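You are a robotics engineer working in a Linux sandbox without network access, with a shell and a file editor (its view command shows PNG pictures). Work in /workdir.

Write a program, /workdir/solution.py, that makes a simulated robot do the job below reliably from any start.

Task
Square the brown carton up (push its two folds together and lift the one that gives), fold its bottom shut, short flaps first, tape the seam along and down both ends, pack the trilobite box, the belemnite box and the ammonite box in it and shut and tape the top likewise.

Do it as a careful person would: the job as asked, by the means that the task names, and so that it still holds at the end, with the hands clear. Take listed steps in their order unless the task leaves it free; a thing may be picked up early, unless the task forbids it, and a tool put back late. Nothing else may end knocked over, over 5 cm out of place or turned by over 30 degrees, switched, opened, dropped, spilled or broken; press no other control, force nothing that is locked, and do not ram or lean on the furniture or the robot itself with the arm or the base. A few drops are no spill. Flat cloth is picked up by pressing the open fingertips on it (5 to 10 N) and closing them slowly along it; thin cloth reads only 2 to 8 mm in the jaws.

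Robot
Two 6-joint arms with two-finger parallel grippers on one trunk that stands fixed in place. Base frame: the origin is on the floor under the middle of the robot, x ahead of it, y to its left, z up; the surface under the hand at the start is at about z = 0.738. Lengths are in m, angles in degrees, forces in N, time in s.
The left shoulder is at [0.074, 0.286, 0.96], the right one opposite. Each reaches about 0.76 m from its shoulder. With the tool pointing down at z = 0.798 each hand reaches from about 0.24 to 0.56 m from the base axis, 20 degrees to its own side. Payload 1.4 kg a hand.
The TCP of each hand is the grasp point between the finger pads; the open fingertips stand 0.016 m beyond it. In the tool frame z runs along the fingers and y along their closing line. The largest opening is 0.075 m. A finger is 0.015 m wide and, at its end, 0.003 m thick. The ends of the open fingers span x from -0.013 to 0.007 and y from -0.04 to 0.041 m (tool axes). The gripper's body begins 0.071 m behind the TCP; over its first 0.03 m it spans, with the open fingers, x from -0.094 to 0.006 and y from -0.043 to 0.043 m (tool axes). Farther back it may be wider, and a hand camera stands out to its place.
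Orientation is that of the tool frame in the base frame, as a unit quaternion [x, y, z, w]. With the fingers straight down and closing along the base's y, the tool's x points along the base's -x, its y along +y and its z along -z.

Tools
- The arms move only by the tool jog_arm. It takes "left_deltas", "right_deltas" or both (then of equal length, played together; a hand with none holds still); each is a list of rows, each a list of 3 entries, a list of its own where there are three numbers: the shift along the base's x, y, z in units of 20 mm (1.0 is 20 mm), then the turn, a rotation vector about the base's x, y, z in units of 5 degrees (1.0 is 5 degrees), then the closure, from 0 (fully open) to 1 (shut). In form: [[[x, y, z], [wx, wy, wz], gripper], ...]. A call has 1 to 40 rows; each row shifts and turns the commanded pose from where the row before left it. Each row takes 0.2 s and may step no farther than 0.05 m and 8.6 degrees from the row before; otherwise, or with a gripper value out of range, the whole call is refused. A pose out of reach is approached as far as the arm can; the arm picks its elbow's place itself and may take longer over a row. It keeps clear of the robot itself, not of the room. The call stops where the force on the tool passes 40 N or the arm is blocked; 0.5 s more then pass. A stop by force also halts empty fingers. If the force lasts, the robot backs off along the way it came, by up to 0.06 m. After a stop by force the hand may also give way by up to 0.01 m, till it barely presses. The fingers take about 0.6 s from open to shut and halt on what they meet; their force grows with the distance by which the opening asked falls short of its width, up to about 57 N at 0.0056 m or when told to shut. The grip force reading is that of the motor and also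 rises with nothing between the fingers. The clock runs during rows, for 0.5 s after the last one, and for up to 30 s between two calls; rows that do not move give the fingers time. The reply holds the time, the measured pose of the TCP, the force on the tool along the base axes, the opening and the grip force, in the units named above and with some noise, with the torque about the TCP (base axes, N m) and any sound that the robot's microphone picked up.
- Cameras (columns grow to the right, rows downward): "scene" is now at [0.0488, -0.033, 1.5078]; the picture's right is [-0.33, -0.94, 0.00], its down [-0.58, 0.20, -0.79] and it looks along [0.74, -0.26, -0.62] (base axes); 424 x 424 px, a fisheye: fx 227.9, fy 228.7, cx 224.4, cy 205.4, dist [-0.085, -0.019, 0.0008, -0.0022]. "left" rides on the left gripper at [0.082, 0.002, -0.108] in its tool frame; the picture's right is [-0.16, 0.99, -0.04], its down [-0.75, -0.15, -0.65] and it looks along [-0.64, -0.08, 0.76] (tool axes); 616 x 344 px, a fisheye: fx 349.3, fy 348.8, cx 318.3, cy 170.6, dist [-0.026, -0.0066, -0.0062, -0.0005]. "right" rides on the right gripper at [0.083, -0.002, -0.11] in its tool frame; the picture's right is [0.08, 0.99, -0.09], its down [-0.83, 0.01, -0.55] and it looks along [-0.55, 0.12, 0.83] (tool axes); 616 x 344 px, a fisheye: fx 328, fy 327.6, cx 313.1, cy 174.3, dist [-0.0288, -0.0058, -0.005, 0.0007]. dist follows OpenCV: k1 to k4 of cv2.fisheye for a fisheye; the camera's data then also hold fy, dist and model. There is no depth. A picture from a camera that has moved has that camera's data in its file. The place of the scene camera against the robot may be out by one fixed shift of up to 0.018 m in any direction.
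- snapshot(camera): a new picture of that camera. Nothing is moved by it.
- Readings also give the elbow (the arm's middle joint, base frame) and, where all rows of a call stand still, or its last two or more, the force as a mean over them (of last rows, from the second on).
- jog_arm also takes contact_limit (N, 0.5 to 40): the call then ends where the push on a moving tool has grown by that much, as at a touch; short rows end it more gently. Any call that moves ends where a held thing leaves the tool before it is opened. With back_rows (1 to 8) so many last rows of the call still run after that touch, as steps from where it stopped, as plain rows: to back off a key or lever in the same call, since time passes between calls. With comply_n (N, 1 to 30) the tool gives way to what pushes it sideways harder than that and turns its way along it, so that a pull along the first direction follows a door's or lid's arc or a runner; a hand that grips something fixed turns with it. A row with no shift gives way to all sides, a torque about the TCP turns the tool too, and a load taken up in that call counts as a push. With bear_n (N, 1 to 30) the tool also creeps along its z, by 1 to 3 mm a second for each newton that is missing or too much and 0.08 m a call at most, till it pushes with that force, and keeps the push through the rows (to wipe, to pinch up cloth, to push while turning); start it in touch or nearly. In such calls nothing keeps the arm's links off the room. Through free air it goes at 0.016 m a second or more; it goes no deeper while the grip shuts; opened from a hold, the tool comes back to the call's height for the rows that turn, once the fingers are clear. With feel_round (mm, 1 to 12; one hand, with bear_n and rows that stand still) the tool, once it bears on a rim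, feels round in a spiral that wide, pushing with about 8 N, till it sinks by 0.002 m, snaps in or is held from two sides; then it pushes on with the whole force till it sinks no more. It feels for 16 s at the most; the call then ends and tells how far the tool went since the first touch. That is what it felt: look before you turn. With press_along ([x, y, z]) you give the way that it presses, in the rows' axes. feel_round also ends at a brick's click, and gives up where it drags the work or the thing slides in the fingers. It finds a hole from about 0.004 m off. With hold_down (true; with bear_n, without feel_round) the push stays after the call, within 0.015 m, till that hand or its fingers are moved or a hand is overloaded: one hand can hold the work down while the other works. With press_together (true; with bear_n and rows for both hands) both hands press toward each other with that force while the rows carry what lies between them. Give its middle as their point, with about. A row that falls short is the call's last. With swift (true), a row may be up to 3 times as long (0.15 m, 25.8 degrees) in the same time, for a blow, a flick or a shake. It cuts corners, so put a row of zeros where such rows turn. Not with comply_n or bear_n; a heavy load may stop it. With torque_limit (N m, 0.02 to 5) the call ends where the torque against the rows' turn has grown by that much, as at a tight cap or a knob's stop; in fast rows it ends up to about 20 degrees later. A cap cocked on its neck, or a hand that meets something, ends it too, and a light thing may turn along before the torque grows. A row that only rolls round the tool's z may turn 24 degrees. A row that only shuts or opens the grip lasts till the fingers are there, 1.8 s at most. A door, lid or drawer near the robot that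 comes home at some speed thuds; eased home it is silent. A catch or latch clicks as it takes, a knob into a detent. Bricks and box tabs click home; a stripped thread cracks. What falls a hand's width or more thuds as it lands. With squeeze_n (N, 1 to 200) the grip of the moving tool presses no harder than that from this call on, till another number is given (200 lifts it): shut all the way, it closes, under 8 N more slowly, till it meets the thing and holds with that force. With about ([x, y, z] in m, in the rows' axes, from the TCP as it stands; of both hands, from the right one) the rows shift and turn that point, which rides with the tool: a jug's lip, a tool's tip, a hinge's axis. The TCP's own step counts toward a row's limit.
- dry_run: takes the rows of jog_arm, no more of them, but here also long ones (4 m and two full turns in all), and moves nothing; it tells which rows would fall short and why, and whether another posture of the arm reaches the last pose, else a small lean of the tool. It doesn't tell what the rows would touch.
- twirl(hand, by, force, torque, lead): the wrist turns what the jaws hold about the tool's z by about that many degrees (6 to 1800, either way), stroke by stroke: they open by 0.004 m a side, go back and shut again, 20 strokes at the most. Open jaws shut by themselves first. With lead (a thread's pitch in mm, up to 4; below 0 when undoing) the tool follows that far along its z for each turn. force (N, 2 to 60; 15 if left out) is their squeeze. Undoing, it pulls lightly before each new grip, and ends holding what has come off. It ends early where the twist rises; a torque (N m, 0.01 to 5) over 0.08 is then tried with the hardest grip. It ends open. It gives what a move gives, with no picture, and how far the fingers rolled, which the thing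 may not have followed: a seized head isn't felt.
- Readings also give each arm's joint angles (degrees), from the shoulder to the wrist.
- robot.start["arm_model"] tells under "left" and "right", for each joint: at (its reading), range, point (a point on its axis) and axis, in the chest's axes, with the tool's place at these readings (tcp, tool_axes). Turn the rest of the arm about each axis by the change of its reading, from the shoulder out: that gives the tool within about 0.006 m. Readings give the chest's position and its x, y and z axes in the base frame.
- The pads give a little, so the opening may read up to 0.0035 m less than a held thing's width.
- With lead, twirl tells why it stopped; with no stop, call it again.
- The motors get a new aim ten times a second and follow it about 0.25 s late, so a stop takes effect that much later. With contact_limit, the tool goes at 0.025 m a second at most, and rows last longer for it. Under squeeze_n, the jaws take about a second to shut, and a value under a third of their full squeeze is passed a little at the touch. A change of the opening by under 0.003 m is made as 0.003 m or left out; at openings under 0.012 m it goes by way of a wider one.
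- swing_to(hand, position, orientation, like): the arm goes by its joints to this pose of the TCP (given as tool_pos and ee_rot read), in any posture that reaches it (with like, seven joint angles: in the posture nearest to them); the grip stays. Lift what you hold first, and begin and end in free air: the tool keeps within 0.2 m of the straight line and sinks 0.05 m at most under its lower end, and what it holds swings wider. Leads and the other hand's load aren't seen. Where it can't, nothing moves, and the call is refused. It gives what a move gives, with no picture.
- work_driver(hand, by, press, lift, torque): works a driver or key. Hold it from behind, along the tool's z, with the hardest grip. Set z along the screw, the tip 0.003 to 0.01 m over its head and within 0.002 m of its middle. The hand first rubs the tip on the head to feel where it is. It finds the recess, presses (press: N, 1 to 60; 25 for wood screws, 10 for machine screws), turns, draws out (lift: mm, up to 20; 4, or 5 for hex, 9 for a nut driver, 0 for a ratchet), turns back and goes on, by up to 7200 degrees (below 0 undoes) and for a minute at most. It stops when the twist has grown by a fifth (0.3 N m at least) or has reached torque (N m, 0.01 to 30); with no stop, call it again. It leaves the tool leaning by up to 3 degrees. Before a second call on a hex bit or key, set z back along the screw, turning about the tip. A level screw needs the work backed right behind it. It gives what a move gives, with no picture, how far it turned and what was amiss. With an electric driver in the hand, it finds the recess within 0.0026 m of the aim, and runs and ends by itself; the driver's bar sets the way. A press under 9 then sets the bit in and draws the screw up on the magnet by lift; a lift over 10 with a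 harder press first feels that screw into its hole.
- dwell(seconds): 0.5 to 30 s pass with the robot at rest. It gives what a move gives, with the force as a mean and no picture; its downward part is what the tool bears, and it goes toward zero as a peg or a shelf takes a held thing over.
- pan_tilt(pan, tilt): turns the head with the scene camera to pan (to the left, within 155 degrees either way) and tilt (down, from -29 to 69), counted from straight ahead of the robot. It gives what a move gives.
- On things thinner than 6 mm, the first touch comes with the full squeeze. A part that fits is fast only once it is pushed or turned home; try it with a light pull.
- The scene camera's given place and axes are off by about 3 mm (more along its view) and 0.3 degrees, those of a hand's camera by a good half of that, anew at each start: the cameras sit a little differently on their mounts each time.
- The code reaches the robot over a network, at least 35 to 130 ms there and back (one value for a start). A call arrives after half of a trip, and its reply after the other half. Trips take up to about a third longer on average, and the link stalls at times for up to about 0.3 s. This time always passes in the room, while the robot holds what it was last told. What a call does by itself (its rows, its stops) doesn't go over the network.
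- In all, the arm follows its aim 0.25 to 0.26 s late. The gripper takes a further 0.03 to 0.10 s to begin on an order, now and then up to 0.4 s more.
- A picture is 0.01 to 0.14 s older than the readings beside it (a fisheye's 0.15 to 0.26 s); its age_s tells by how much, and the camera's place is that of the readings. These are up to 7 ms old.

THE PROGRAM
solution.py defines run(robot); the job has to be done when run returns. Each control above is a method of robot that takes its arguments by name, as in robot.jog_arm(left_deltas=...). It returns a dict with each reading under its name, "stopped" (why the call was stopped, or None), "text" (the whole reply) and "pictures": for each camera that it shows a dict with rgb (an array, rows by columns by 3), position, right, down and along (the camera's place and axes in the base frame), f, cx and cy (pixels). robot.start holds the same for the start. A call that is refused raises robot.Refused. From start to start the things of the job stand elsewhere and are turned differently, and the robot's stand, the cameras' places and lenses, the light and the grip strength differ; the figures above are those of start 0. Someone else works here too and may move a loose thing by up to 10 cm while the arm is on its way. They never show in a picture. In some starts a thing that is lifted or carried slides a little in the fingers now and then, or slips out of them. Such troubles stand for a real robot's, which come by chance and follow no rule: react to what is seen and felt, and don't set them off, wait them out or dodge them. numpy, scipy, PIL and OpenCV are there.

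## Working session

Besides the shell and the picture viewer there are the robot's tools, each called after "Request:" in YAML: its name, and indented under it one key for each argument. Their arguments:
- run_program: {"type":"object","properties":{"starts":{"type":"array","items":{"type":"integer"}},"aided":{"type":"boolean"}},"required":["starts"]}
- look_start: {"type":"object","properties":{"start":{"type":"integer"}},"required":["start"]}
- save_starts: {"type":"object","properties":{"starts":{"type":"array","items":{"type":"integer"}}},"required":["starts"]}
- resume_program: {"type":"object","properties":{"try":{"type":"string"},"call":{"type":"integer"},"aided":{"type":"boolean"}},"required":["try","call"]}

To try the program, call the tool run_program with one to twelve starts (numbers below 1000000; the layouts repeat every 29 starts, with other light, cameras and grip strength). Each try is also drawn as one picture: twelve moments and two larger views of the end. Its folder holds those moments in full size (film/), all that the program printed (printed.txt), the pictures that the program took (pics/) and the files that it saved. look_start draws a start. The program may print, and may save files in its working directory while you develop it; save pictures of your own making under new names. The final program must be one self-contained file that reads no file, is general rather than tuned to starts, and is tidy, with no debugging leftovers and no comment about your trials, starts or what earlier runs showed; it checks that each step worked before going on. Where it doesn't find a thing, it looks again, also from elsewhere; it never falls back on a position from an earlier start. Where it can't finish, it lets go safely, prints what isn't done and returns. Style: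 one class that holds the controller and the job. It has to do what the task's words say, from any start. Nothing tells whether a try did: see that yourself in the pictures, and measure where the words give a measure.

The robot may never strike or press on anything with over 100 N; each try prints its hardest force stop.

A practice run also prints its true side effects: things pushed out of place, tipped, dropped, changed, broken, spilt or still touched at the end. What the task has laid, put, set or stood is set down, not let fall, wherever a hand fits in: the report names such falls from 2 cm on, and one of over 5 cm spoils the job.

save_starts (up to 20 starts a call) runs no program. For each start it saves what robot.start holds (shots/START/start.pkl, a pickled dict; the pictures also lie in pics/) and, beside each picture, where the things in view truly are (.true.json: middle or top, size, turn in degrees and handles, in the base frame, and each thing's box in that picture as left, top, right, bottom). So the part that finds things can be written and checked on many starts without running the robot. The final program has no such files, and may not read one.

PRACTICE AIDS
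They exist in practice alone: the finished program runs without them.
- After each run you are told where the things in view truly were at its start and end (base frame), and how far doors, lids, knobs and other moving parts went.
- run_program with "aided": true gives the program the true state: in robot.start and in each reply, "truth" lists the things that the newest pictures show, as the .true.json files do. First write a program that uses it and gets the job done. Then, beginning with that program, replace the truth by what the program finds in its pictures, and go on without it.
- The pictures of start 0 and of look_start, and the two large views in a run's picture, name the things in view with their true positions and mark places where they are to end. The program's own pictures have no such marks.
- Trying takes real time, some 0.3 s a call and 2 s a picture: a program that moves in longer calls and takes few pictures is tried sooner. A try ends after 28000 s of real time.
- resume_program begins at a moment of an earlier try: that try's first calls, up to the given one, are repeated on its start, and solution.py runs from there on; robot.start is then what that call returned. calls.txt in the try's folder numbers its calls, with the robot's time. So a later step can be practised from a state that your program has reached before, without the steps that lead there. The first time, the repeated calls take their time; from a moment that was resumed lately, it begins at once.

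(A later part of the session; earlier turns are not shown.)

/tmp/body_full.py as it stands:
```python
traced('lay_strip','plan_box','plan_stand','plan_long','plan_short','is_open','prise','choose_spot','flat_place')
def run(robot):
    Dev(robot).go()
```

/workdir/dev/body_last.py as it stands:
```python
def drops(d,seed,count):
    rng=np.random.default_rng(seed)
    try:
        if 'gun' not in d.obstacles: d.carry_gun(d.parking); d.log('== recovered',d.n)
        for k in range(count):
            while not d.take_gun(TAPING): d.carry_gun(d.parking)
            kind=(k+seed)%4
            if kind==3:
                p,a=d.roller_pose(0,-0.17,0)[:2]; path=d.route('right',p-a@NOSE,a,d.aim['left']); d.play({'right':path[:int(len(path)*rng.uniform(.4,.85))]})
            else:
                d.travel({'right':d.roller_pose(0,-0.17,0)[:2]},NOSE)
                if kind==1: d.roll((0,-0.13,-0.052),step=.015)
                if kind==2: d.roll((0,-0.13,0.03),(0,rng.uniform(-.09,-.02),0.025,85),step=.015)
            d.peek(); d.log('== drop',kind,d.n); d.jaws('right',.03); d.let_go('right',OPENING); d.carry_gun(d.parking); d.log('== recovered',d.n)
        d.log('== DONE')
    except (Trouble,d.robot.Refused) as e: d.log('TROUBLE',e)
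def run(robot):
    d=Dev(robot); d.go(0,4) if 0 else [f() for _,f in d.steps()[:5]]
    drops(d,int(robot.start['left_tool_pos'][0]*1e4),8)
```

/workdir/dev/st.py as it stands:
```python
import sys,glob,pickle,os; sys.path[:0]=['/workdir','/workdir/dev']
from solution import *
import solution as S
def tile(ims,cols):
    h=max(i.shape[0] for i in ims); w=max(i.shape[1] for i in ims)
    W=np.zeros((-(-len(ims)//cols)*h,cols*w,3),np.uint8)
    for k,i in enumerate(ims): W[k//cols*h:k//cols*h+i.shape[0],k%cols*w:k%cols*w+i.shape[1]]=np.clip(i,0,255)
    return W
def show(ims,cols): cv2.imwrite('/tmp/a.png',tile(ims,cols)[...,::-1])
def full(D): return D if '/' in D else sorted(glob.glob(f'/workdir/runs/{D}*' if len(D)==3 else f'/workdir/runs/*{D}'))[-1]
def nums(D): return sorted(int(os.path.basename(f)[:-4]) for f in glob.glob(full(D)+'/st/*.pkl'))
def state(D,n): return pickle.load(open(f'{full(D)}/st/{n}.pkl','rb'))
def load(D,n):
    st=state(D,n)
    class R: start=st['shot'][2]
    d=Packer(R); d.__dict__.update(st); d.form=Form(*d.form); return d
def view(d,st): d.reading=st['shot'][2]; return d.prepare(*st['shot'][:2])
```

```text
truly, parts that move: brown carton front bottom flap turns from 90 (shut) to 0 (open) degrees: 0 at the start, -0.1 to 90.4 on the way, 90 at the end; brown carton left bottom flap turns from 90 (shut) to 0 (open) degrees: 0 at the start, 0 to 111.4 on the way, 89.7 at the end; brown carton back bottom flap turns from 90 (shut) to 0 (open) degrees: 0 at the start, -11.2 to 90.4 on the way, 90 at the end; brown carton right bottom flap turns from 90 (shut) to 0 (open) degrees: -0 at the start, -0 to 116.5 on the way, 89.7 at the end; brown carton left wall turns from 90 (shut) to 0 (open) degrees: 2 at the start, 2 to 135 on the way,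 90.4 at the end; brown carton back wall turns from 90 (shut) to 0 (open) degrees: 178 at the start, 45 to 178 on the way, 89.6 at the end; brown carton left top flap turns from 90 (shut) to 0 (open) degrees: 0 at the start, -0.2 to 115 on the way, 90 at the end; brown carton front top flap turns from 90 (shut) to 0 (open) degrees: 0 at the start, -4.8 to 90.4 on the way, 90.3 at the end

start 500022: the program ran to its end; ended at 1124 s after 589 calls; force stops 0; side effects: none; picture: runs/121_start500022/film.png
truly, at the start (base frame, m): brown carton middle [0.479, -0.183, 0.732], turned -72.0 degrees; trilobite box middle [0.557, 0.085, 0.755], turned -36.0 degrees; brown carton inside top [0.442, -0.195, 0.804], turned -72.0 degrees; belemnite box middle [0.585, 0.156, 0.755], turned 132.0 degrees; ammonite box middle [0.5, 0.021, 0.755], turned -113.0 degrees; brown carton left bottom flap middle [0.396, -0.178, 0.739], turned to 0.0 degrees (shut 90.0, open 0.0); brown carton front bottom flap middle [0.402, -0.208, 0.732], turned to 0.0 degrees (shut 90.0, open 0.0); brown carton left wall middle [0.47, -0.154, 0.739], turned to 2.0 degrees (shut 90.0, open 0.0); brown carton back bottom flap middle [0.445, -0.341, 0.741], turned to 0.0 degrees (shut 90.0, open 0.0); brown carton left top flap middle [0.544, -0.131, 0.739], turned to 0.0 degrees (shut 90.0, open 0.0); brown carton back wall middle [0.522, -0.316, 0.741], turned to 178.0 degrees (shut 90.0, open 0.0); brown carton front top flap middle [0.557, -0.158, 0.732], turned to 0.0 degrees (shut 90.0, open 0.0); brown carton back top flap middle [0.6, -0.291, 0.741], turned to 0.0 degrees (shut 90.0, open 0.0)
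truly, at the end (base frame, m): brown carton middle [0.568, -0.202, 0.778], turned -85.0 degrees; trilobite box middle [0.503, -0.147, 0.755], turned 6.0 degrees; ammonite box middle [0.502, -0.212, 0.751], turned 4.0 degrees; brown carton right top flap middle [0.501, -0.276, 0.82], turned to 90.0 degrees (shut 90.0, open 0.0); brown carton back top flap middle [0.46, -0.214, 0.823], turned to 90.3 degrees (shut 90.0, open 0.0); brown carton right wall middle [0.505, -0.311, 0.778], turned to 88.9 degrees (shut 90.0, open 0.0); brown carton back wall middle [0.425, -0.217, 0.778], turned to 91.1 degrees (shut 90.0, open 0.0); brown carton front top flap middle [0.532, -0.205, 0.823], turned to 90.3 degrees (shut 90.0, open 0.0); brown carton back bottom flap middle [0.46, -0.214, 0.732], turned to 90.0 degrees (shut 90.0, open 0.0); brown carton left top flap middle [0.491, -0.144, 0.82], turned to 90.0 degrees (shut 90.0, open 0.0); red tape gun middle [0.575, -0.56, 0.759], turned 14.0 degrees
truly, parts that move: brown carton left bottom flap turns from 90 (shut) to 0 (open) degrees: 0 at the start, 0 to 110.8 on the way, 89.7 at the end; brown carton front bottom flap turns from 90 (shut) to 0 (open) degrees: 0 at the start, 0 to 90.4 on the way, 90 at the end; brown carton left wall turns from 90 (shut) to 0 (open) degrees: 2 at the start, 2 to 135 on the way, 88.9 at the end; brown carton back bottom flap turns from 90 (shut) to 0 (open) degrees: 0 at the start, -7.9 to 90.4 on the way, 90 at the end; brown carton left top flap turns from 90 (shut) to 0 (open) degrees: 0 at the start, 0 to 111.9 on the way, 90 at the end; brown carton back wall turns from 90 (shut) to 0 (open) degrees: 178 at the start, 45 to 178 on the way, 91.1 at the end; brown carton front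 top flap turns from 90 (shut) to 0 (open) degrees: 0 at the start, -5.2 to 90.4 on the way, 90.3 at the end; brown carton back top flap turns from 90 (shut) to 0 (open) degrees: 0 at the start, -11.4 to 90.4 on the way, 90.3 at the end

start 500023: the program ran to its end; ended at 912 s after 499 calls; force stops 0; side effects: none; picture: runs/121_start500023/film.png
truly, at the start (base frame, m): brown carton middle [0.332, -0.206, 0.745], turned -66.0 degrees; trilobite box middle [0.439, 0.026, 0.77], turned -91.0 degrees; brown carton inside top [0.296, -0.222, 0.817], turned -66.0 degrees; belemnite box middle [0.358, 0.02, 0.77], turned 78.0 degrees; ammonite box middle [0.263, 0.024, 0.77], turned -103.0 degrees; brown carton left wall middle [0.319, -0.179, 0.751], turned to 2.0 degrees (shut 90.0, open 0.0); brown carton left bottom flap middle [0.249, -0.211, 0.751], turned to 0.0 degrees (shut 90.0, open 0.0); brown carton front bottom flap middle [0.258, -0.24, 0.745], turned to 0.0 degrees (shut 90.0, open 0.0); brown carton left top flap middle [0.39, -0.146, 0.751], turned to 0.0 degrees (shut 90.0, open 0.0); brown carton front top flap middle [0.406, -0.172, 0.745], turned to 0.0 degrees (shut 90.0, open 0.0); brown carton back wall middle [0.39, -0.333, 0.754], turned to 178.0 degrees (shut 90.0, open 0.0); brown carton back bottom flap middle [0.316, -0.367, 0.754], turned to 0.0 degrees (shut 90.0, open 0.0); brown carton back top flap middle [0.464, -0.3, 0.754], turned to 0.0 degrees (shut 90.0, open 0.0); loan board middle [0.35, 0.023, 0.75], turned -97.0 degrees; carton leaflet middle [0.653, -0.329, 0.876], turned -87.0 degrees; red tape gun middle [0.294, -0.609, 0.772], turned 6.0 degrees
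truly, at the end (base frame, m): brown carton middle [0.481, -0.218, 0.791], turned -87.0 degrees; trilobite box middle [0.431, -0.162, 0.768], turned 6.0 degrees; brown carton inside top [0.41, -0.222, 0.751], turned -87.0 degrees; belemnite box middle [0.439, -0.29, 0.768], turned -177.0 degrees; ammonite box middle [0.434, -0.225, 0.765], turned 3.0 degrees; brown carton right top flap middle [0.412, -0.291, 0.832], turned to 90.0 degrees (shut 90.0, open 0.0); red tape gun middle [0.292, -0.607, 0.772], turned 7.0 degrees; brown carton right wall middle [0.416, -0.327, 0.791], turned to 87.5 degrees (shut 90.0, open 0.0); brown carton back top flap middle [0.374, -0.23, 0.836], turned to 90.3 degrees (shut 90.0, open 0.0); brown carton back wall middle [0.338, -0.233, 0.791], turned to 92.5 degrees (shut 90.0, open 0.0); brown carton front top flap middle [0.446, -0.22, 0.836], turned to 90.3 degrees (shut 90.0, open 0.0); brown carton back bottom flap middle [0.374, -0.23, 0.745], turned to 90.0 degrees (shut 90.0, open 0.0); brown carton left top flap middle [0.407, -0.159, 0.832], turned to 90.0 degrees (shut 90.0, open 0.0); brown carton front bottom flap middle [0.446, -0.22, 0.745], turned to 90.0 degrees (shut 90.0, open 0.0); brown carton left bottom flap middle [0.407, -0.159, 0.749], turned to 89.7 degrees (shut 90.0, open 0.0); brown carton left wall middle [0.403, -0.124, 0.791], turned to 87.5 degrees (shut 90.0, open 0.0)
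truly, parts that move: brown carton left wall turns from 90 (shut) to 0 (open) degrees: 2 at the start, 2 to 135 on the way, 87.5 at the end; brown carton left bottom flap turns from 90 (shut) to 0 (open) degrees: 0 at the start, 0 to 109.9 on the way, 89.7 at the end; brown carton front bottom flap turns from 90 (shut) to 0 (open) degrees: 0 at the start, -0.1 to 90.4 on the way, 90 at the end; brown carton left top flap turns from 90 (shut) to 0 (open) degrees: 0 at the start, 0 to 109.7 on the way, 90 at the end; brown carton front top flap turns from 90 (shut) to 0 (open) degrees: 0 at the start, -2.2 to 90.4 on the way, 90.3 at the end; brown carton back wall turns from 90 (shut) to 0 (open) degrees: 178 at the start, 45 to 178 on the way, 92.5 at the end; brown carton back bottom flap turns from 90 (shut) to 0 (open) degrees: 0 at the start, -7.4 to 90.4 on the way, 90 at the end; brown carton back top flap turns from 90 (shut) to 0 (open) degrees: 0 at the start, -5.1 to 90.4 on the way, 90.3 at the end
```

```bash
cd /workdir && cat src/q_pack.py && tail -62 runs/121_start500018/calls.txt | cut -c1-170; ls runs/121_start500018/pics | grep png | tail -20
```

```text
    # ------------------------------------------------------------------ the boxes

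    def hold_ease(self, hand, name, holds):
        """The ease of these holds on a box and of lifting it."""
        ease = np.min([self.ease(hand, *box_pose(holds, above),
                                 touch=("table", "board", *self.boxes), opening=0.056, **{name: []})
                       for above in (0, 0.065)], 0)
        return np.minimum(ease, 0.3 + ease / 4) - np.abs(holds[..., 4]) / 70

    def slot(self):
        """The pose in which the next box is set down in the carton."""
        along, tilt = self.slots[0]
        lid = at(self.carton, -0.015, along, 2 * CARD + BOX_HEIGHT + abs(tilt) / 3000)
        return box_pose(np.r_[lid, self.carton[3], tilt, HOLDS[STRAIGHT][0, 5:]])

    def free_places(self, name):
        """Places between the arms where a box can stand, on the felt or within the board's rim."""
        places = grid(np.arange(0.23, 0.55, 0.02), np.arange(-0.14, 0.17, 0.02), [self.table], range(0, 180, 20))
        outline, (middle, axes, half) = CORNERS[1::2] * [0.04, 0.025, 0.01], self.obstacles["board"][0]
        within = (half - np.abs((at_all(places, outline) - middle) @ axes))[..., :2].min((1, 2)) > 0.018
        outline = np.vstack([outline, border(0.04, 0.025, 0.01, 3)])
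        things, felt = self.room(places, outline, name, "board")
        free = (things > 0.02) & (within | (felt > 0.015) & (self.room(places, outline, name)[0] > 0.018))
        return (places + np.outer(BOX_HEIGHT + BOARD_HEIGHT * within, [0, 0, 1, 0]))[free]

    def plan_box(self, name):
        """The hand and its hold for a box; and a hold on the table, if the right hand can't take it as it has to go in."""
        holds = HOLDS + np.r_[self.boxes[name], 0, 0, 0]
        takes = {hand: self.hold_ease(hand, name, holds) for hand in SIDE}
        straight = takes["right"] - 9 * ~STRAIGHT
        options = [(straight.max() + 0.1, "right", holds[straight.argmax()], None)]
        places = self.free_places(name)[:, None] @ np.eye(4, 7)
        if straight.max() > 0.12 or not len(places):
            return options[0]
        onward = self.hold_ease("right", name, places + HOLDS[STRAIGHT]).max(1)
        fair = np.nonzero(onward > onward.max() - 0.3)[0]
        places, onward = (values[fair[::len(fair) // 250 + 1]] for values in (places, onward))
        for hand in SIDE:
            picks = np.repeat(np.argsort(-takes[hand])[:8], 2)
            puts = places + HOLDS[picks] * [0, 0, 0, 0, 0, 1, 1] + np.arange(len(picks))[:, None] % 2 * [0, 0, 0, 180, 0, 0, 0]
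            ease = np.broadcast_arrays(takes[hand][picks], self.hold_ease(hand, name, puts), onward[:, None])
            ease = np.min(ease, 0) + sum(ease) / 20 - np.linalg.norm((places - holds[0])[..., :2], axis=-1) / 4
            where, pick = np.unravel_index(ease.argmax(), ease.shape)
            options.append((ease.max(), hand, holds[picks[pick]], puts[where, pick]))
        return max(options, key=lambda option: option[0])

    def find_box(self, name):
        """Look for a box from the head, with the arms out of the way, and then the carton too."""
        for out, nearer in ((45, 0), (80, 0), (80, 0.07)):
            if nearer:
                self.shove(self.spot - [nearer, 0, 0, 0])
            self.rest(*SIDE, out=out)
            view = self.look()
            self.track(view)
            found = self.spot_boxes(view, np.array([0.45, -0.1, self.table + BOX_HEIGHT]), 0.55, 0.0015)
            for other in set(found) & set(self.boxes):
                lid = found[other]
                if box_distance(lid[:3] - 0.03 * Z, self.obstacles["board"][0]) < 0:
                    lid[:3] = ground(view, project(view, lid[:3]), lid[2] + BOARD_HEIGHT)
                self.set_box(other, lid)
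            around = self.on_table(view, self.places(0.008, [0], IDEAL + [0, 0.1, 0, 0], 0.42))
            place = found[name] if name in found else self.spot_fallen_box(view, name, around)
            if place is not None:
                return self.set_box(name, place)
        raise Trouble(f"the {name} box isn't to be seen")

    def take_box(self, name, hand, hold):
        """Look at a box from close by and pick it up; False if that didn't work."""
        self.closure[hand] = 0.0
        self.travel({hand: box_pose(hold, 0.065)})
        view = self.look(hand)
        place = self.spot_boxes(view, hold[:3], 0.08, 0.0007).get(name)
        if place is None:
            place = self.spot_fallen_box(view, name, self.places(0.005, [0], hold, 0.06))
        if place is None:
            self.find_box(name)
            return False
        place[3] = hold[3] + wrap(place[3] - hold[3], 180)
        self.set_box(name, place)
        if apart(place - hold[:4]) > 0.02:
            return False
        hold, self.closure[hand] = np.r_[place, hold[4:]], 1 - 0.066 / OPENING
        self.move(hand, box_pose(hold, 0.027))
        self.settle(hand, within=0.002, tries=2)
        self.move(hand, box_pose(hold), step=0.01)
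        balls = np.c_[at(place, grid([-0.024, 0.024], [-0.009, 0.009], [-0.018])), [0.018] * 4]
        if not self.pick_up(hand, name, (0.03, 0.058), BOX_WEIGHT, balls[:, :3].mean(0), balls, 25):
            return False
        self.nudge(hand, 0.05 * Z, step=0.015)
        return True

    def stow(self, name):
        """Set the box in the right hand down in the carton; the near flap passes between the hand and its camera."""
        for aside, to_floor in ((0, True), (0, True), (0.008, True), (-0.008, True), (0, False), (0, False)):
            axes = frame(self.carton)[1]
            inward = axes @ [0.007, -0.5 * self.slots[0][0], 0]
            p, own = self.slot()
            self.travel({"right": (p + inward + 0.185 * Z, own)})
            if self.track() > 0.015:
                continue
            p, own = self.slot()
            way = [(p + aside * axes[:, 1] + share * inward + height * Z, own)
                   for share, height in ((1, 0.175), (0.5, 0.11), (0, 0.04))]
            self.move("right", way[0])
            self.settle("right", within=0.003, tries=2)
            self.move("right", *way[1:], step=0.02)
            if self.miss("right")[2] < 0.012:
                self.settle("right", within=0.003, tries=2)
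                if self.lower(0.022) and self.lower(0.018) or not to_floor:
                    self.let_go("right", self.width("right") + 0.007)
                    self.move("right", (self.aimed("right", TIP)[0] - 0.025 * own[:, 2], own), *way[1::-1], step=0.02)
                    return
            self.move("right", *way[::-1], step=0.02)
        raise Trouble(f"the {name} box doesn't go into the carton")

    def lower(self, by):
        """Lower the right hand; False if it is held up."""
        self.nudge("right", -by * Z, -Z, step=0.008)
        return self.miss("right")[2] < 0.012

    def look_inside(self, name):
        """Look into the carton with the right hand's camera: how far along it a box lies, or None."""
        self.track()
        p, self.closure["right"] = at(self.carton, 0, -0.025, UPRIGHT + FLAP + 0.04), 0.0
        self.travel({"right": (p, self.stance("right", [p], squeeze_axes(1, self.carton[3] + 90, 12, 0))[0])})
        view, floor = self.look("right"), grid(np.arange(-0.055, 0.066, 0.002), np.arange(-0.096, 0.097, 0.002), [0.045])
        card = np.median(sample(view["tint"],
                                project(view, at(self.carton, grid([0.066], np.linspace(-0.09, 0.09, 19), [0.04, 0.06])))), 0)
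        shares = sample(paint(view["tint"] - card + CARD_TINT, name) * view["clear"], project(view, at(self.carton, floor)))
        self.note("inside", shares.mean().item())
        return shares @ floor[:, 1] / shares.sum() if shares.mean() > 0.012 else None

    def pack(self, name):
        """Set a box down in the carton, by way of the table if need be, and see that it is there."""
        self.shove(self.spot, 0.035)
        for _ in range(14):
            ease, hand, hold, relay = self.plan_box(name)
            for aside in (0.05, 0.09):
                if ease < 0:
                    self.shove(self.choose_spot(hold, np.linalg.norm(self.spot[:2] - hold[:2]) + aside))
                    ease, hand, hold, relay = self.plan_box(name)
            self.rest(MATE[hand])
            with suppress(Slip):
                if not self.take_box(name, hand, hold):
                    continue
                if relay is not None:
                    self.put_down(hand, *box_pose(relay), TIP)
                    self.set_box(name, relay[:4])
                    continue
                self.stow(name)
            along = self.look_inside(name) if hand == "right" else None
            if along is not None:
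                self.slots.remove(min(self.slots, key=lambda slot: abs(slot[0] - along)))
                del self.boxes[name]
                return
            self.find_box(name)
        raise Trouble(f"the {name} box can't be packed")

    def peek(self, camera="scene"):
        pass

    def note(self, *what):
        pass

    # ------------------------------------------------------------------ the job

    def steps(self):
        def shutting(side):
            return [(f"folding the {side}", self.fold_flaps), (f"taping the {side} from one end", self.tape_first_end),
                    (f"taping the {side} from the other end", partial(self.tape_end, 90))]

        return [("finding the things", self.survey), ("making room", self.make_room), ("squaring the carton up", self.square_up),
                ("turning its bottom up", self.stand_up), *shutting("bottom"),
                ("tipping the carton over", self.lay_down), ("standing it upright", self.stand_up),
                *[(f"packing the {name} box", partial(self.pack, name)) for name in SPECIMENS],
                *shutting("top"), ("putting the tape gun back", lambda: self.carry_gun(self.gun_home))]

    def withdraw(self):
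        """Put back what is held, let go of the carton and take the hands away."""
        for hand in SIDE:
            with suppress(Trouble, self.robot.Refused):
                self.nudge(hand, TCP)
                if hand in self.taken:
                    self.put_down(hand, *self.taken[hand][2])
                else:
                    self.jaws(hand, max(self.width(hand), 0.03))
                    self.nudge(hand, 0.02 * Z - 0.04 * self.aim[hand][1][:, 2])
                self.rest(hand)

    def work(self):
        """Do the steps in turn. After trouble, take the hands away, look again and take the step up anew."""
        steps, troubles = self.steps(), []
        while steps and len(troubles) < 3:
            try:
                if troubles and self.spot is not None:
                    self.track()
                steps[0][1]()
                steps, troubles = steps[1:], []
            except (Trouble, self.robot.Refused) as trouble:
                troubles.append(trouble)
            if troubles or not steps:
                self.withdraw()
        if steps:
            print(f"Stopped: {troubles[0]}. Not done: {', '.join(name for name, _ in steps)}.")


def run(robot):
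    Packer(robot).work()
331 622.7 s jog_arm
332 623.7 s jog_arm
333 624.8 s jog_arm
334 627.0 s jog_arm
335 627.1 s snapshot
336 632.0 s jog_arm
337 632.0 s snapshot
338 634.8 s jog_arm
339 638.1 s jog_arm
340 638.2 s snapshot
341 643.2 s jog_arm
342 647.7 s jog_arm
343 648.8 s dwell
344 648.9 s snapshot
345 654.7 s jog_arm
346 654.8 s snapshot
347 657.5 s jog_arm
348 657.5 s snapshot
349 664.5 s jog_arm
350 664.6 s snapshot
351 667.4 s jog_arm
352 671.0 s jog_arm
353 671.1 s snapshot
354 677.6 s jog_arm
355 677.6 s snapshot
356 679.1 s jog_arm
357 680.0 s jog_arm
358 681.1 s jog_arm
359 683.3 s jog_arm
360 684.1 s jog_arm
361 685.1 s jog_arm
362 686.0 s jog_arm
363 688.2 s jog_arm
364 688.3 s snapshot
365 693.2 s jog_arm
366 693.3 s snapshot
367 696.0 s jog_arm
368 699.4 s jog_arm
369 699.5 s snapshot
370 704.5 s jog_arm
371 709.0 s jog_arm
372 710.1 s dwell
373 710.2 s snapshot
374 716.0 s jog_arm
375 716.0 s snapshot
376 718.8 s jog_arm
377 718.8 s snapshot
378 725.9 s jog_arm
379 726.0 s snapshot
380 728.7 s jog_arm
381 732.3 s jog_arm
382 732.4 s snapshot
383 738.9 s jog_arm
384 738.9 s snapshot
385 740.4 s jog_arm
386 741.4 s jog_arm
387 742.4 s jog_arm
388 744.6 s jog_arm
389 745.4 s jog_arm
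390 746.5 s jog_arm
391 747.5 s jog_arm
392 749.8 s jog_arm
352_scene.png
354_scene.png
363_scene.png
365_scene.png
368_scene.png
372_right.png
374_scene.png
376_scene.png
378_scene.png
381_scene.png
383_scene.png
392_scene.png
394_scene.png
397_scene.png
401_right.png
403_scene.png
405_scene.png
407_scene.png
410_scene.png
412_scene.png
```

```bash
cd /workdir && sed -n 250,331p runs/121_start500018/calls.txt | awk '{printf "%s %s %s | ", $1,$2,$4} END{print ""}'; ls runs/121_start500018/pics | grep png | tr '\n' ' '; ls runs/121_start500018 runs/121_start500018/film; cat dev/pic.py | head -40
```

```text
250 479.1 dwell | 251 479.1 snapshot | 252 481.3 jog_arm | 253 482.6 jog_arm | 254 486.6 jog_arm | 255 486.6 snapshot | 256 489.7 jog_arm | 257 492.7 jog_arm | 258 497.7 jog_arm | 259 502.3 jog_arm | 260 502.4 snapshot | 261 504.9 jog_arm | 262 509.1 jog_arm | 263 509.2 snapshot | 264 510.7 jog_arm | 265 513.1 jog_arm | 266 514.8 jog_arm | 267 516.1 swing_to | 268 516.9 swing_to | 269 522.9 jog_arm | 270 523.8 jog_arm | 271 525.2 jog_arm | 272 528.6 jog_arm | 273 528.7 snapshot | 274 530.4 jog_arm | 275 534.1 jog_arm | 276 535.3 dwell | 277 535.4 snapshot | 278 536.4 jog_arm | 279 537.2 jog_arm | 280 538.0 jog_arm | 281 539.1 jog_arm | 282 539.9 jog_arm | 283 541.5 jog_arm | 284 542.9 jog_arm | 285 545.7 jog_arm | 286 547.3 jog_arm | 287 548.0 jog_arm | 288 549.0 jog_arm | 289 550.4 jog_arm | 290 554.2 jog_arm | 291 558.7 jog_arm | 292 559.9 dwell | 293 560.0 snapshot | 294 561.0 jog_arm | 295 561.8 jog_arm | 296 562.6 jog_arm | 297 563.7 jog_arm | 298 564.5 jog_arm | 299 565.3 jog_arm | 300 567.0 jog_arm | 301 568.4 jog_arm | 302 572.4 jog_arm | 303 572.4 snapshot | 304 573.4 jog_arm | 305 575.5 jog_arm | 306 576.3 jog_arm | 307 577.5 jog_arm | 308 578.6 jog_arm | 309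 579.6 jog_arm | 310 580.9 jog_arm | 311 583.7 jog_arm | 312 583.7 snapshot | 313 587.5 jog_arm | 314 588.6 dwell | 315 588.7 snapshot | 316 593.6 jog_arm | 317 593.6 snapshot | 318 596.5 jog_arm | 319 596.5 snapshot | 320 603.5 jog_arm | 321 603.6 snapshot | 322 606.3 jog_arm | 323 609.9 jog_arm | 324 610.0 snapshot | 325 616.3 jog_arm | 326 616.4 snapshot | 327 617.8 jog_arm | 328 618.8 jog_arm | 329 619.8 jog_arm | 330 622.0 jog_arm | 331 622.7 jog_arm | 
000_left.png 000_right.png 000_scene.png 003_scene.png 007_left.png 011_left.png 014_left.png 018_left.png 024_right.png 027_right.png 031_right.png 035_right.png 041_right.png 057_right.png 060_scene.png 063_scene.png 065_scene.png 068_scene.png 070_scene.png 100_scene.png 103_scene.png 112_scene.png 115_scene.png 123_scene.png 126_scene.png 129_scene.png 131_scene.png 133_scene.png 136_scene.png 139_scene.png 141_scene.png 143_scene.png 156_scene.png 158_scene.png 168_scene.png 176_right.png 184_scene.png 188_scene.png 190_scene.png 193_scene.png 208_right.png 213_scene.png 216_scene.png 218_scene.png 221_scene.png 223_scene.png 226_scene.png 228_scene.png 231_scene.png 233_scene.png 236_scene.png 239_scene.png 244_right.png 253_scene.png 257_scene.png 259_scene.png 262_scene.png 278_right.png 282_scene.png 287_scene.png 290_scene.png 300_scene.png 304_left.png 321_right.png 331_scene.png 340_scene.png 343_right.png 345_scene.png 347_scene.png 349_scene.png 352_scene.png 354_scene.png 363_scene.png 365_scene.png 368_scene.png 372_right.png 374_scene.png 376_scene.png 378_scene.png 381_scene.png 383_scene.png 392_scene.png 394_scene.png 397_scene.png 401_right.png 403_scene.png 405_scene.png 407_scene.png 410_scene.png 412_scene.png runs/121_start500018:
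calls.txt
film
film.png
pics
printed.txt
solution.py

runs/121_start500018/film:
00_0s.png
01_89s.png
02_246s.png
03_358s.png
04_398s.png
05_477s.png
06_594s.png
07_616s.png
08_655s.png
09_678s.png
10_726s.png
11_750s.png
"""pic.py RUN n n .. : saved pictures"""
from st import *
I=[]
for a in sys.argv[1:]:
    if '_' in a: D=glob.glob(f'/workdir/runs/{a}*')[0]; continue
    f=glob.glob(f'{D}/v{[n for n in nums(D) if n>=int(a)][0]:03d}_*.png')[0]; im=cv2.imread(f)[...,::-1]; print(f[-14:],end=' ')
    I.append(cv2.resize(im[60:360,50:410],None,fx=1.3,fy=1.3,interpolation=cv2.INTER_CUBIC) if 'scene' in f else cv2.resize(im,None,fx=.76,fy=.76))
show(I,min(len(I),3))
```

```bash
cd /workdir && python3 - <<'E'
import cv2,numpy as np
D='runs/121_start500018/pics/'
a=cv2.imread(D+'343_right.png'); b=cv2.imread(D+'372_right.png'); c=cv2.imread(D+'321_right.png'); d=cv2.imread(D+'345_scene.png')[90:330,0:424]
d=cv2.resize(d,(616,344))
cv2.imwrite('/tmp/v.png',np.vstack([np.hstack([a,b]),np.hstack([c,d])]))
E
cat src/a_head.py | sed -n 1,80p; grep -n "def paint" -A16 src/c_sight.py; grep -n "def look" -A32 src/n_look.py | head -80
```

```text
"""Square a flat carton up, fold and tape its bottom, pack three specimen boxes in it, and fold and tape its top.

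The arms are soft and their readings are off, so they are first calibrated from their cameras' views of the flat carton.
From then on a model of the joints turns a wanted pose and push into a commanded pose, and the scene camera follows the
carton by its outline. A place is (x, y, z, heading) in the base frame; a shape is a list of boxes (centre, axes, half size).
Each seam gets two strips of tape that run up an end wall and overlap in the middle; the carton is turned between them.
"""
from collections import namedtuple
from contextlib import suppress
from functools import partial
from itertools import product

import cv2
import numpy as np
from scipy.optimize import least_squares

# The arms: lengths in m, angles in degrees, torques in N m.
SIDE = {"left": -1.0, "right": 1.0}
MATE = {"left": "right", "right": "left"}
UPPER_ARM, FOREARM, WRIST = 0.264, np.array([0.245, 0.0, 0.06]), 0.074
HAND = np.array([0.044, 0.0, 0.1663])
JOINT_LOW = np.array([-120, -40, 28, -85, 8, -116.0])
JOINT_HIGH = np.array([120, 112, 170, 85, 172, 116.0])
COMPLIANCE = np.array([0.72, 0.72, 0.72, 5.7, 5.7, 5.7])
FLEX = np.array([0.0, 0.06, 0.15, 0.45, 0.9, 0.9])
FRICTION = np.array([0.45, 1.1, 0.75, 0.75, 0.8, 0.6])
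TIP = np.array([-0.003, 0.0, 0.016])
TCP = np.zeros(3)
CAMERA, GAZE = np.array([[0.082, 0.0, -0.109], [-0.582, 0.0, 0.813]])
OPENING = 0.075
X, Y, Z = np.eye(3)


def rot(axis, degrees):
    """Rotation matrix (or an array of them) about a coordinate axis."""
    c, s = np.cos(np.radians(degrees)), np.sin(np.radians(degrees))
    i = "xyz".index(axis)
    j, k = (i + 1) % 3, (i + 2) % 3
    m = np.zeros(np.shape(degrees) + (3, 3))
    m[..., i, i], m[..., j, j], m[..., k, k], m[..., j, k], m[..., k, j] = 1, c, c, -s, s
    return m


DOWN = rot("y", 180)


def turn_by(vector):
    return cv2.Rodrigues(np.radians(np.asarray(vector, float)))[0]


def turn_of(matrix):
    return np.degrees(cv2.Rodrigues(matrix)[0].ravel())


def from_quaternion(q):
    length = np.linalg.norm(q[:3]) + 1e-12
    return turn_by(np.asarray(q[:3]) / length * np.degrees(2 * np.arctan2(length, q[3])))


def unit(v):
    return np.asarray(v, float) / np.linalg.norm(v, axis=-1, keepdims=True)


def wrap(degrees, period=360):
    return (degrees + period / 2) % period - period / 2


def heading(v):
    return np.degrees(np.arctan2(v[1], v[0]))


def shoulder(hand):
    return np.array([0.06, -0.3 * SIDE[hand], 0.96])


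def inverse(hand, p, axes):
    """Joint angles for tool poses."""
    side, fore = SIDE[hand], np.linalg.norm(FOREARM)
    w = p - axes @ HAND - shoulder(hand)
    yaw = np.degrees(np.arctan2(w[..., 1], w[..., 0]))
80:def paint(tint, name):
81-    """How much each pixel has the colour of a box, from 0 to 1."""
82-    mix, *limits = PAINTS[name]
83-    return ramp(cv2.GaussianBlur(tint @ mix, (0, 0), 1), *limits)
84-
85-
86-def search(view, probes, places):
87-    """The place at which the probes (an image and points of the thing, each) read most, and its score, 1 at best."""
88-    readings = [sample(np.dstack([(2 * image - 1) * view["clear"], view["clear"]]), project(view, at_all(places, points))).mean(1)
89-                for image, points in probes]
90-    readings = np.array([reading[:, 0] / (0.15 + 0.85 * reading[:, 1]) for reading in readings])
91-    scores = (readings.mean(0) + readings.min(0)) / 2
92-    return places[scores.argmax()], scores.max()
93-
94-
95-def home_in(view, probes, places):
96-    for step in (0.008, 0.003, 0.001):
4:    def look(self, camera="scene"):
5-        if camera in SIDE:
6-            self.call("dwell", seconds=0.6)
7-        return self.prepare(camera, self.call("snapshot", camera=camera)["pictures"][camera])
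8-
9-    def prepare(self, camera, picture):
10-        """A view from where the camera truly is, in which the arms are marked."""
11-        view = dict(view_of(picture), camera=camera)
12-        if camera == "scene":
13-            view["mount"] = view["position"]
14-        else:
15-            p, axes = np.array(self.reading[camera + "_tool_pos"]), from_quaternion(self.reading[camera + "_ee_rot"])
16-            view["mount"], view["joints"] = ((view["position"] - p) @ axes, axes.T @ view["axes"]), self.joints(camera)
17-        self.set_camera(view)
18-        clear = 1 - silhouette(view, [(STAND[0] + y * Y, STAND[1], STAND[2] * [1, 0.1, 1])
19-                                      for y in np.arange(-0.42, 0.43, 0.07) if camera == "scene"])
20-        for hand in SIDE:
21-            centres, radii = self.balls(hand, *self.pose(hand), self.width(hand))
22-            limbs = np.linspace(centres[-1], [centres[-5], shoulder(hand) - 0.06 * Z], 12).reshape(-1, 3)
23-            centres, radii = np.vstack([centres, limbs]), np.r_[radii, [0.038] * 24] + (0.005 if hand == camera else 0.012)
24-            ahead = (centres - view["position"]) @ view["axes"]
25-            for pixel, radius, q in zip(project(view, centres), radii, ahead):
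26-                if q[2] > radius:
27-                    cv2.circle(clear, (int(pixel[0]), int(pixel[1])),
28-                               int(view["focus"][0] * radius / np.linalg.norm(q)) + 1, 0, -1)
29-        view["clear"] = clear * (cv2.blur(view["rgb"].max(-1), (5, 5)) > 14)
30-        classify(view, self.table, self.brown, self.green)
31-        return view
32-
33-    def set_camera(self, view):
34-        if view["camera"] == "scene":
35-            view["position"] = view["mount"] + self.sight
36-        else:
```

View /tmp/v.png

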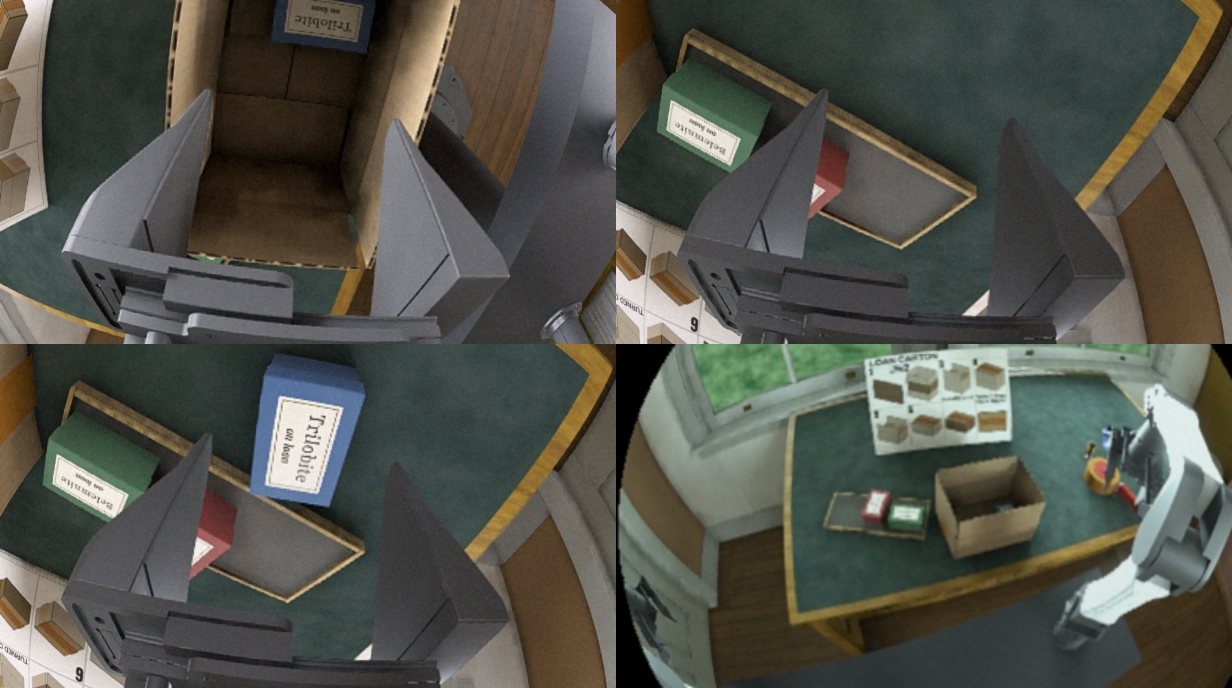

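```bash
cd /workdir && sed -n 1,84p src/c_sight.py; grep -n "PAINTS\|CARD_TINT\|self.slots =" src/*.py | cut -c1-220; grep -h "note inside" runs/*/log.txt | awk '{print $3}' | sort -g | awk '{a[NR]=$1} END{for(i=1;i<=25;i++) printf "%.4f ",a[i]; print "..."; print NR, a[int(NR/4)], a[int(NR/2)], a[NR]}'
```

```text
# Pictures. A view is a picture with its camera's place, axes and lens.
def view_of(picture):
    u, _, v = np.linalg.svd(np.array([picture[key] for key in ("right", "down", "along")], float).T)
    return {"rgb": np.asarray(picture["rgb"], np.float32), "position": np.array(picture["position"], float),
            "axes": u @ v, "focus": np.array([picture["f"], picture["fy"]]),
            "middle": np.array([picture["cx"], picture["cy"]]), "lens": np.r_[picture["dist"][::-1], 1]}


def project(view, points):
    q = (points - view["position"]) @ view["axes"]
    radius = np.hypot(q[..., 0], q[..., 1]) + 1e-9
    angle = np.arctan2(radius, q[..., 2])
    bent = angle * np.polyval(view["lens"], np.minimum(angle, 1.2) ** 2)
    return q[..., :2] * (bent / radius)[..., None] * view["focus"] + view["middle"]


def ground(view, pixels, z):
    """Where the rays through these pixels reach the height z."""
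    m = (pixels - view["middle"]) / view["focus"]
    angle = bent = np.linalg.norm(m, axis=-1, keepdims=True) + 1e-9
    for _ in range(8):
        angle = bent / np.polyval(view["lens"], np.minimum(angle, 1.2) ** 2)
    rays = np.concatenate([m * np.sin(angle) / bent, np.cos(angle)], -1) @ view["axes"].T
    return view["position"] + rays * ((z - view["position"][2]) / rays[..., 2])[..., None]


def sample(image, pixels):
    """An image's values at these pixels; 0 outside it."""
    flat = pixels.reshape(-1, 2).astype(np.float32)
    rows = np.resize(flat, (len(flat) // 512 + 1, 512, 2))
    values = cv2.remap(image.astype(np.float32), rows, None, cv2.INTER_LINEAR)
    return values.reshape(-1, *image.shape[2:])[:len(flat)].reshape(pixels.shape[:-1] + image.shape[2:])


def on_map(image, points):
    return sample(image, (points[..., 1::-1] - MAP[0, 0, 1::-1]) / CELL)


def spread(image, size):
    return cv2.dilate(image.astype(np.float32), cv2.getStructuringElement(cv2.MORPH_ELLIPSE, (size, size)))


def ramp(value, low, high):
    return np.clip((value - low) / (high - low), 0, 1)


def silhouette(view, boxes, corner=0, zoom=1, shape=None):
    mask = np.zeros(shape or view["rgb"].shape[:2], np.uint8)
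    for outline in project(view,
                           np.array([centre + (CORNERS * half) @ axes.T for centre, axes, half in boxes]).reshape(-1, 8, 3)):
        hull = cv2.convexHull(np.round(((outline - corner + 0.5) * zoom - 0.5) * 16).astype(np.int32))
        cv2.fillConvexPoly(mask, hull, 1, cv2.LINE_8, 4)
    return mask


def classify(view, table, brown, felt):
    """Add to a view how much each pixel looks like felt, card, red plastic or glare, from 0 to 1."""
    rgb = view["rgb"] + 8
    spots = project(view, grid(np.arange(0.25, 0.62, 0.01), np.arange(-0.7, 0.3, 0.01), [table]))
    colours = sample(np.log(cv2.blur(rgb, (3, 3))), np.vstack([view["middle"], spots[sample(view["clear"], spots) > 0.99]]))
    if felt is None:
        redness = colours @ [1.2, -1, 0]
        felt = np.median(colours[redness <= np.percentile(redness, 25)], 0)
    for _ in range(3):
        off = colours - felt
        felt = np.median([felt, *colours[(np.ptp(off, axis=1) < 0.12) & (np.abs(off.mean(1)) < 0.4)]], 0)
    tint = np.log(cv2.GaussianBlur(rgb, (0, 0), 0.6)) - felt
    warmth = rgb[..., 0] - 1.2 * np.exp(felt[0] - felt[2]) * rgb[..., 2]
    view["green"], view["tint"], off = felt, tint, tint
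    for _ in range(4):
        view["felt"] = ramp(np.linalg.norm(np.diff(off), axis=-1), 0.2, 0.1) * ramp(np.abs(off.mean(-1)), 0.7, 0.45)
        weight = (view["felt"] * view["clear"])[..., None] * np.ones(3, np.float32)
        off = tint - cv2.blur(tint * weight, (31, 31)) / (cv2.blur(weight, (31, 31)) + 0.1)
    view["card"] = spread(ramp(tint[..., 0] - tint[..., 2], 0.6 * brown, 0.75 * brown),
                          3) * ramp(warmth / np.maximum(spread(warmth, 3), 5), 0.15, 0.85)
    view["red"] = ramp(np.log(rgb[..., 0] * rgb[..., 1:].min(-1) / rgb[..., 1] ** 2), 0.08, 0.24)
    view["glare"] = ramp(rgb.min(-1), 195, 225)


def paint(tint, name):
    """How much each pixel has the colour of a box, from 0 to 1."""
    mix, *limits = PAINTS[name]
    return ramp(cv2.GaussianBlur(tint @ mix, (0, 0), 1), *limits)

src/b_shapes.py:33:PAINTS = {"trilobite": ([-1, 0, 1], 0.1, 0.3), "belemnite": ([-0.47, 1.03, -0.47], 0.04, 0.1),
src/b_shapes.py:35:CARD_TINT = np.array([0.6, 0.28, 0.08])
src/c_sight.py:82:    mix, *limits = PAINTS[name]
src/m_motion.py:24:        self.face, self.doubted, self.boxes, self.taken, self.slots = 1, [], {}, {}, list(SLOTS)
src/q_pack.py:130:        shares = sample(paint(view["tint"] - card + CARD_TINT, name) * view["clear"], project(view, at(self.carton, floor)))
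0.0000 0.0287 0.0302 0.0312 0.0370 0.0415 0.0438 0.0440 0.0442 0.0456 0.0462 0.0462 0.0466 0.0467 0.0471 0.0474 0.0476 0.0479 0.0480 0.0482 0.0496 0.0506 0.0507 0.0508 0.0510 ...
96 0.0508 0.0632 0.365
```

```bash
cd /workdir && cat dev/st.py; cat dev/mk2.sh; cat dev/body_full.py; cat dev/re dev/py; sed -n 1,200p dev/ed.py | head -40
```

```text
import sys,glob,pickle,os; sys.path[:0]=['/workdir','/workdir/dev']
from solution import *
import solution as S
def tile(ims,cols):
    h=max(i.shape[0] for i in ims); w=max(i.shape[1] for i in ims)
    W=np.zeros((-(-len(ims)//cols)*h,cols*w,3),np.uint8)
    for k,i in enumerate(ims): W[k//cols*h:k//cols*h+i.shape[0],k%cols*w:k%cols*w+i.shape[1]]=np.clip(i,0,255)
    return W
def show(ims,cols): cv2.imwrite('/tmp/a.png',tile(ims,cols)[...,::-1])
def full(D): return D if '/' in D else sorted(glob.glob(f'/workdir/runs/{D}*' if len(D)==3 else f'/workdir/runs/*{D}'))[-1]
def nums(D): return sorted(int(os.path.basename(f)[:-4]) for f in glob.glob(full(D)+'/st/*.pkl'))
def state(D,n): return pickle.load(open(f'{full(D)}/st/{n}.pkl','rb'))
def load(D,n):
    st=state(D,n)
    class R: start=st['shot'][2]
    d=Packer(R); d.__dict__.update(st); d.form=Form(*d.form); return d
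def view(d,st): d.reading=st['shot'][2]; return d.prepare(*st['shot'][:2])
#!/bin/bash
cd /workdir; cat > /tmp/body_new.py; mv /tmp/body_new.py dev/body_last.py; cat src/*.py dev/dev3.py dev/body_last.py > solution.py; python3 -c "import solution"
def run(robot):
    Dev(robot).go()
#!/bin/bash
cd /workdir; cat src/*.py dev/dev3.py dev/body_last.py > solution.py; python3 -c "import solution"
#!/bin/bash
cd /workdir; PYTHONPATH=$PYTHONPATH:/workdir/dev OMP_NUM_THREADS=1 OPENBLAS_NUM_THREADS=1 python3 "$@"
def sub(f,a,b):
    f=find(f); s=open(f).read(); assert a in s,(f,a); open(f,'w').write(s.replace(a,b))
def between(f,a,b,new):
    f=find(f); s=open(f).read(); i=s.index(a); j=s.index(b,i+1) if b else len(s); open(f,'w').write(s[:i]+new+s[j:])
def find(f):
    import glob; return f if '/' in f else glob.glob(f'/workdir/src/{f}*')[0]
def add(f,new): open(find(f),'a').write(new)
```

```bash
cd /workdir && dev/mk2.sh < dev/body_full.py && echo ok
```

```text
ok
```

Request:
run_program:
  starts: [500018]

```text
start 500018: the program ran to its end; ended at 1013 s after 580 calls; force stops 0; side effects: none; picture: runs/122_start500018/film.png
truly, at the start (base frame, m): brown carton middle [0.427, -0.273, 0.74], turned -99.0 degrees; trilobite box middle [0.584, 0.052, 0.765], turned -33.0 degrees; brown carton inside top [0.387, -0.267, 0.811], turned -99.0 degrees; belemnite box middle [0.483, -0.1, 0.765], turned -117.0 degrees; ammonite box middle [0.539, -0.035, 0.765], turned 148.0 degrees; brown carton front bottom flap middle [0.346, -0.26, 0.74], turned to 0.0 degrees (shut 90.0, open 0.0); brown carton left bottom flap middle [0.355, -0.231, 0.746], turned to 0.0 degrees (shut 90.0, open 0.0); brown carton back bottom flap middle [0.325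, -0.399, 0.748], turned to 0.0 degrees (shut 90.0, open 0.0); brown carton left wall middle [0.431, -0.243, 0.746], turned to 2.0 degrees (shut 90.0, open 0.0); brown carton back wall middle [0.405, -0.411, 0.748], turned to 178.0 degrees (shut 90.0, open 0.0); brown carton left top flap middle [0.508, -0.255, 0.746], turned to 0.0 degrees (shut 90.0, open 0.0); brown carton front top flap middle [0.507, -0.285, 0.74], turned to 0.0 degrees (shut 90.0, open 0.0); brown carton back top flap middle [0.486, -0.423, 0.748], turned to 0.0 degrees (shut 90.0, open 0.0); loan board middle [0.533, -0.029, 0.744], turned 153.0 degrees; red tape gun middle [0.444, -0.634, 0.767], turned -2.0 degrees
truly, at the end (base frame, m): brown carton middle [0.497, -0.263, 0.785], turned -82.0 degrees; ammonite box middle [0.44, -0.273, 0.76], turned 8.0 degrees; brown carton right top flap middle [0.434, -0.34, 0.827], turned to 90.0 degrees (shut 90.0, open 0.0); brown carton back top flap middle [0.39, -0.28, 0.831], turned to 90.3 degrees (shut 90.0, open 0.0); brown carton back wall middle [0.355, -0.285, 0.785], turned to 91.0 degrees (shut 90.0, open 0.0); brown carton right wall middle [0.439, -0.375, 0.785], turned to 89.0 degrees (shut 90.0, open 0.0); brown carton front top flap middle [0.461, -0.268, 0.831], turned to 90.3 degrees (shut 90.0, open 0.0); brown carton right bottom flap middle [0.434, -0.34, 0.743], turned to 89.7 degrees (shut 90.0, open 0.0); brown carton left top flap middle [0.417, -0.208, 0.827], turned to 90.0 degrees (shut 90.0, open 0.0); brown carton back bottom flap middle [0.39, -0.28, 0.74], turned to 90.0 degrees (shut 90.0, open 0.0); red tape gun middle [0.44, -0.635, 0.767], turned -1.0 degrees; brown carton left wall middle [0.411, -0.173, 0.785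], turned to 89.0 degrees (shut 90.0, open 0.0)
truly, parts that move: brown carton front bottom flap turns from 90 (shut) to 0 (open) degrees: 0 at the start, 0 to 90.3 on the way, 90 at the end; brown carton left bottom flap turns from 90 (shut) to 0 (open) degrees: 0 at the start, 0 to 106.3 on the way, 89.7 at the end; brown carton back bottom flap turns from 90 (shut) to 0 (open) degrees: 0 at the start, -9.3 to 90.4 on the way, 90 at the end; brown carton left wall turns from 90 (shut) to 0 (open) degrees: 2 at the start, 2 to 135 on the way, 89 at the end; brown carton back wall turns from 90 (shut) to 0 (open) degrees: 178 at the start, 45 to 178 on the way, 91 at the end; brown carton left top flap turns from 90 (shut) to 0 (open) degrees: 0 at the start, 0 to 110.2 on the way, 90 at the end; brown carton front top flap turns from 90 (shut) to 0 (open) degrees: 0 at the start, -2.3 to 90.4 on the way, 90.3 at the end; brown carton back top flap turns from 90 (shut) to 0 (open) degrees: 0 at the start, -4.6 to 90.4 on the way, 90.3 at the end
```

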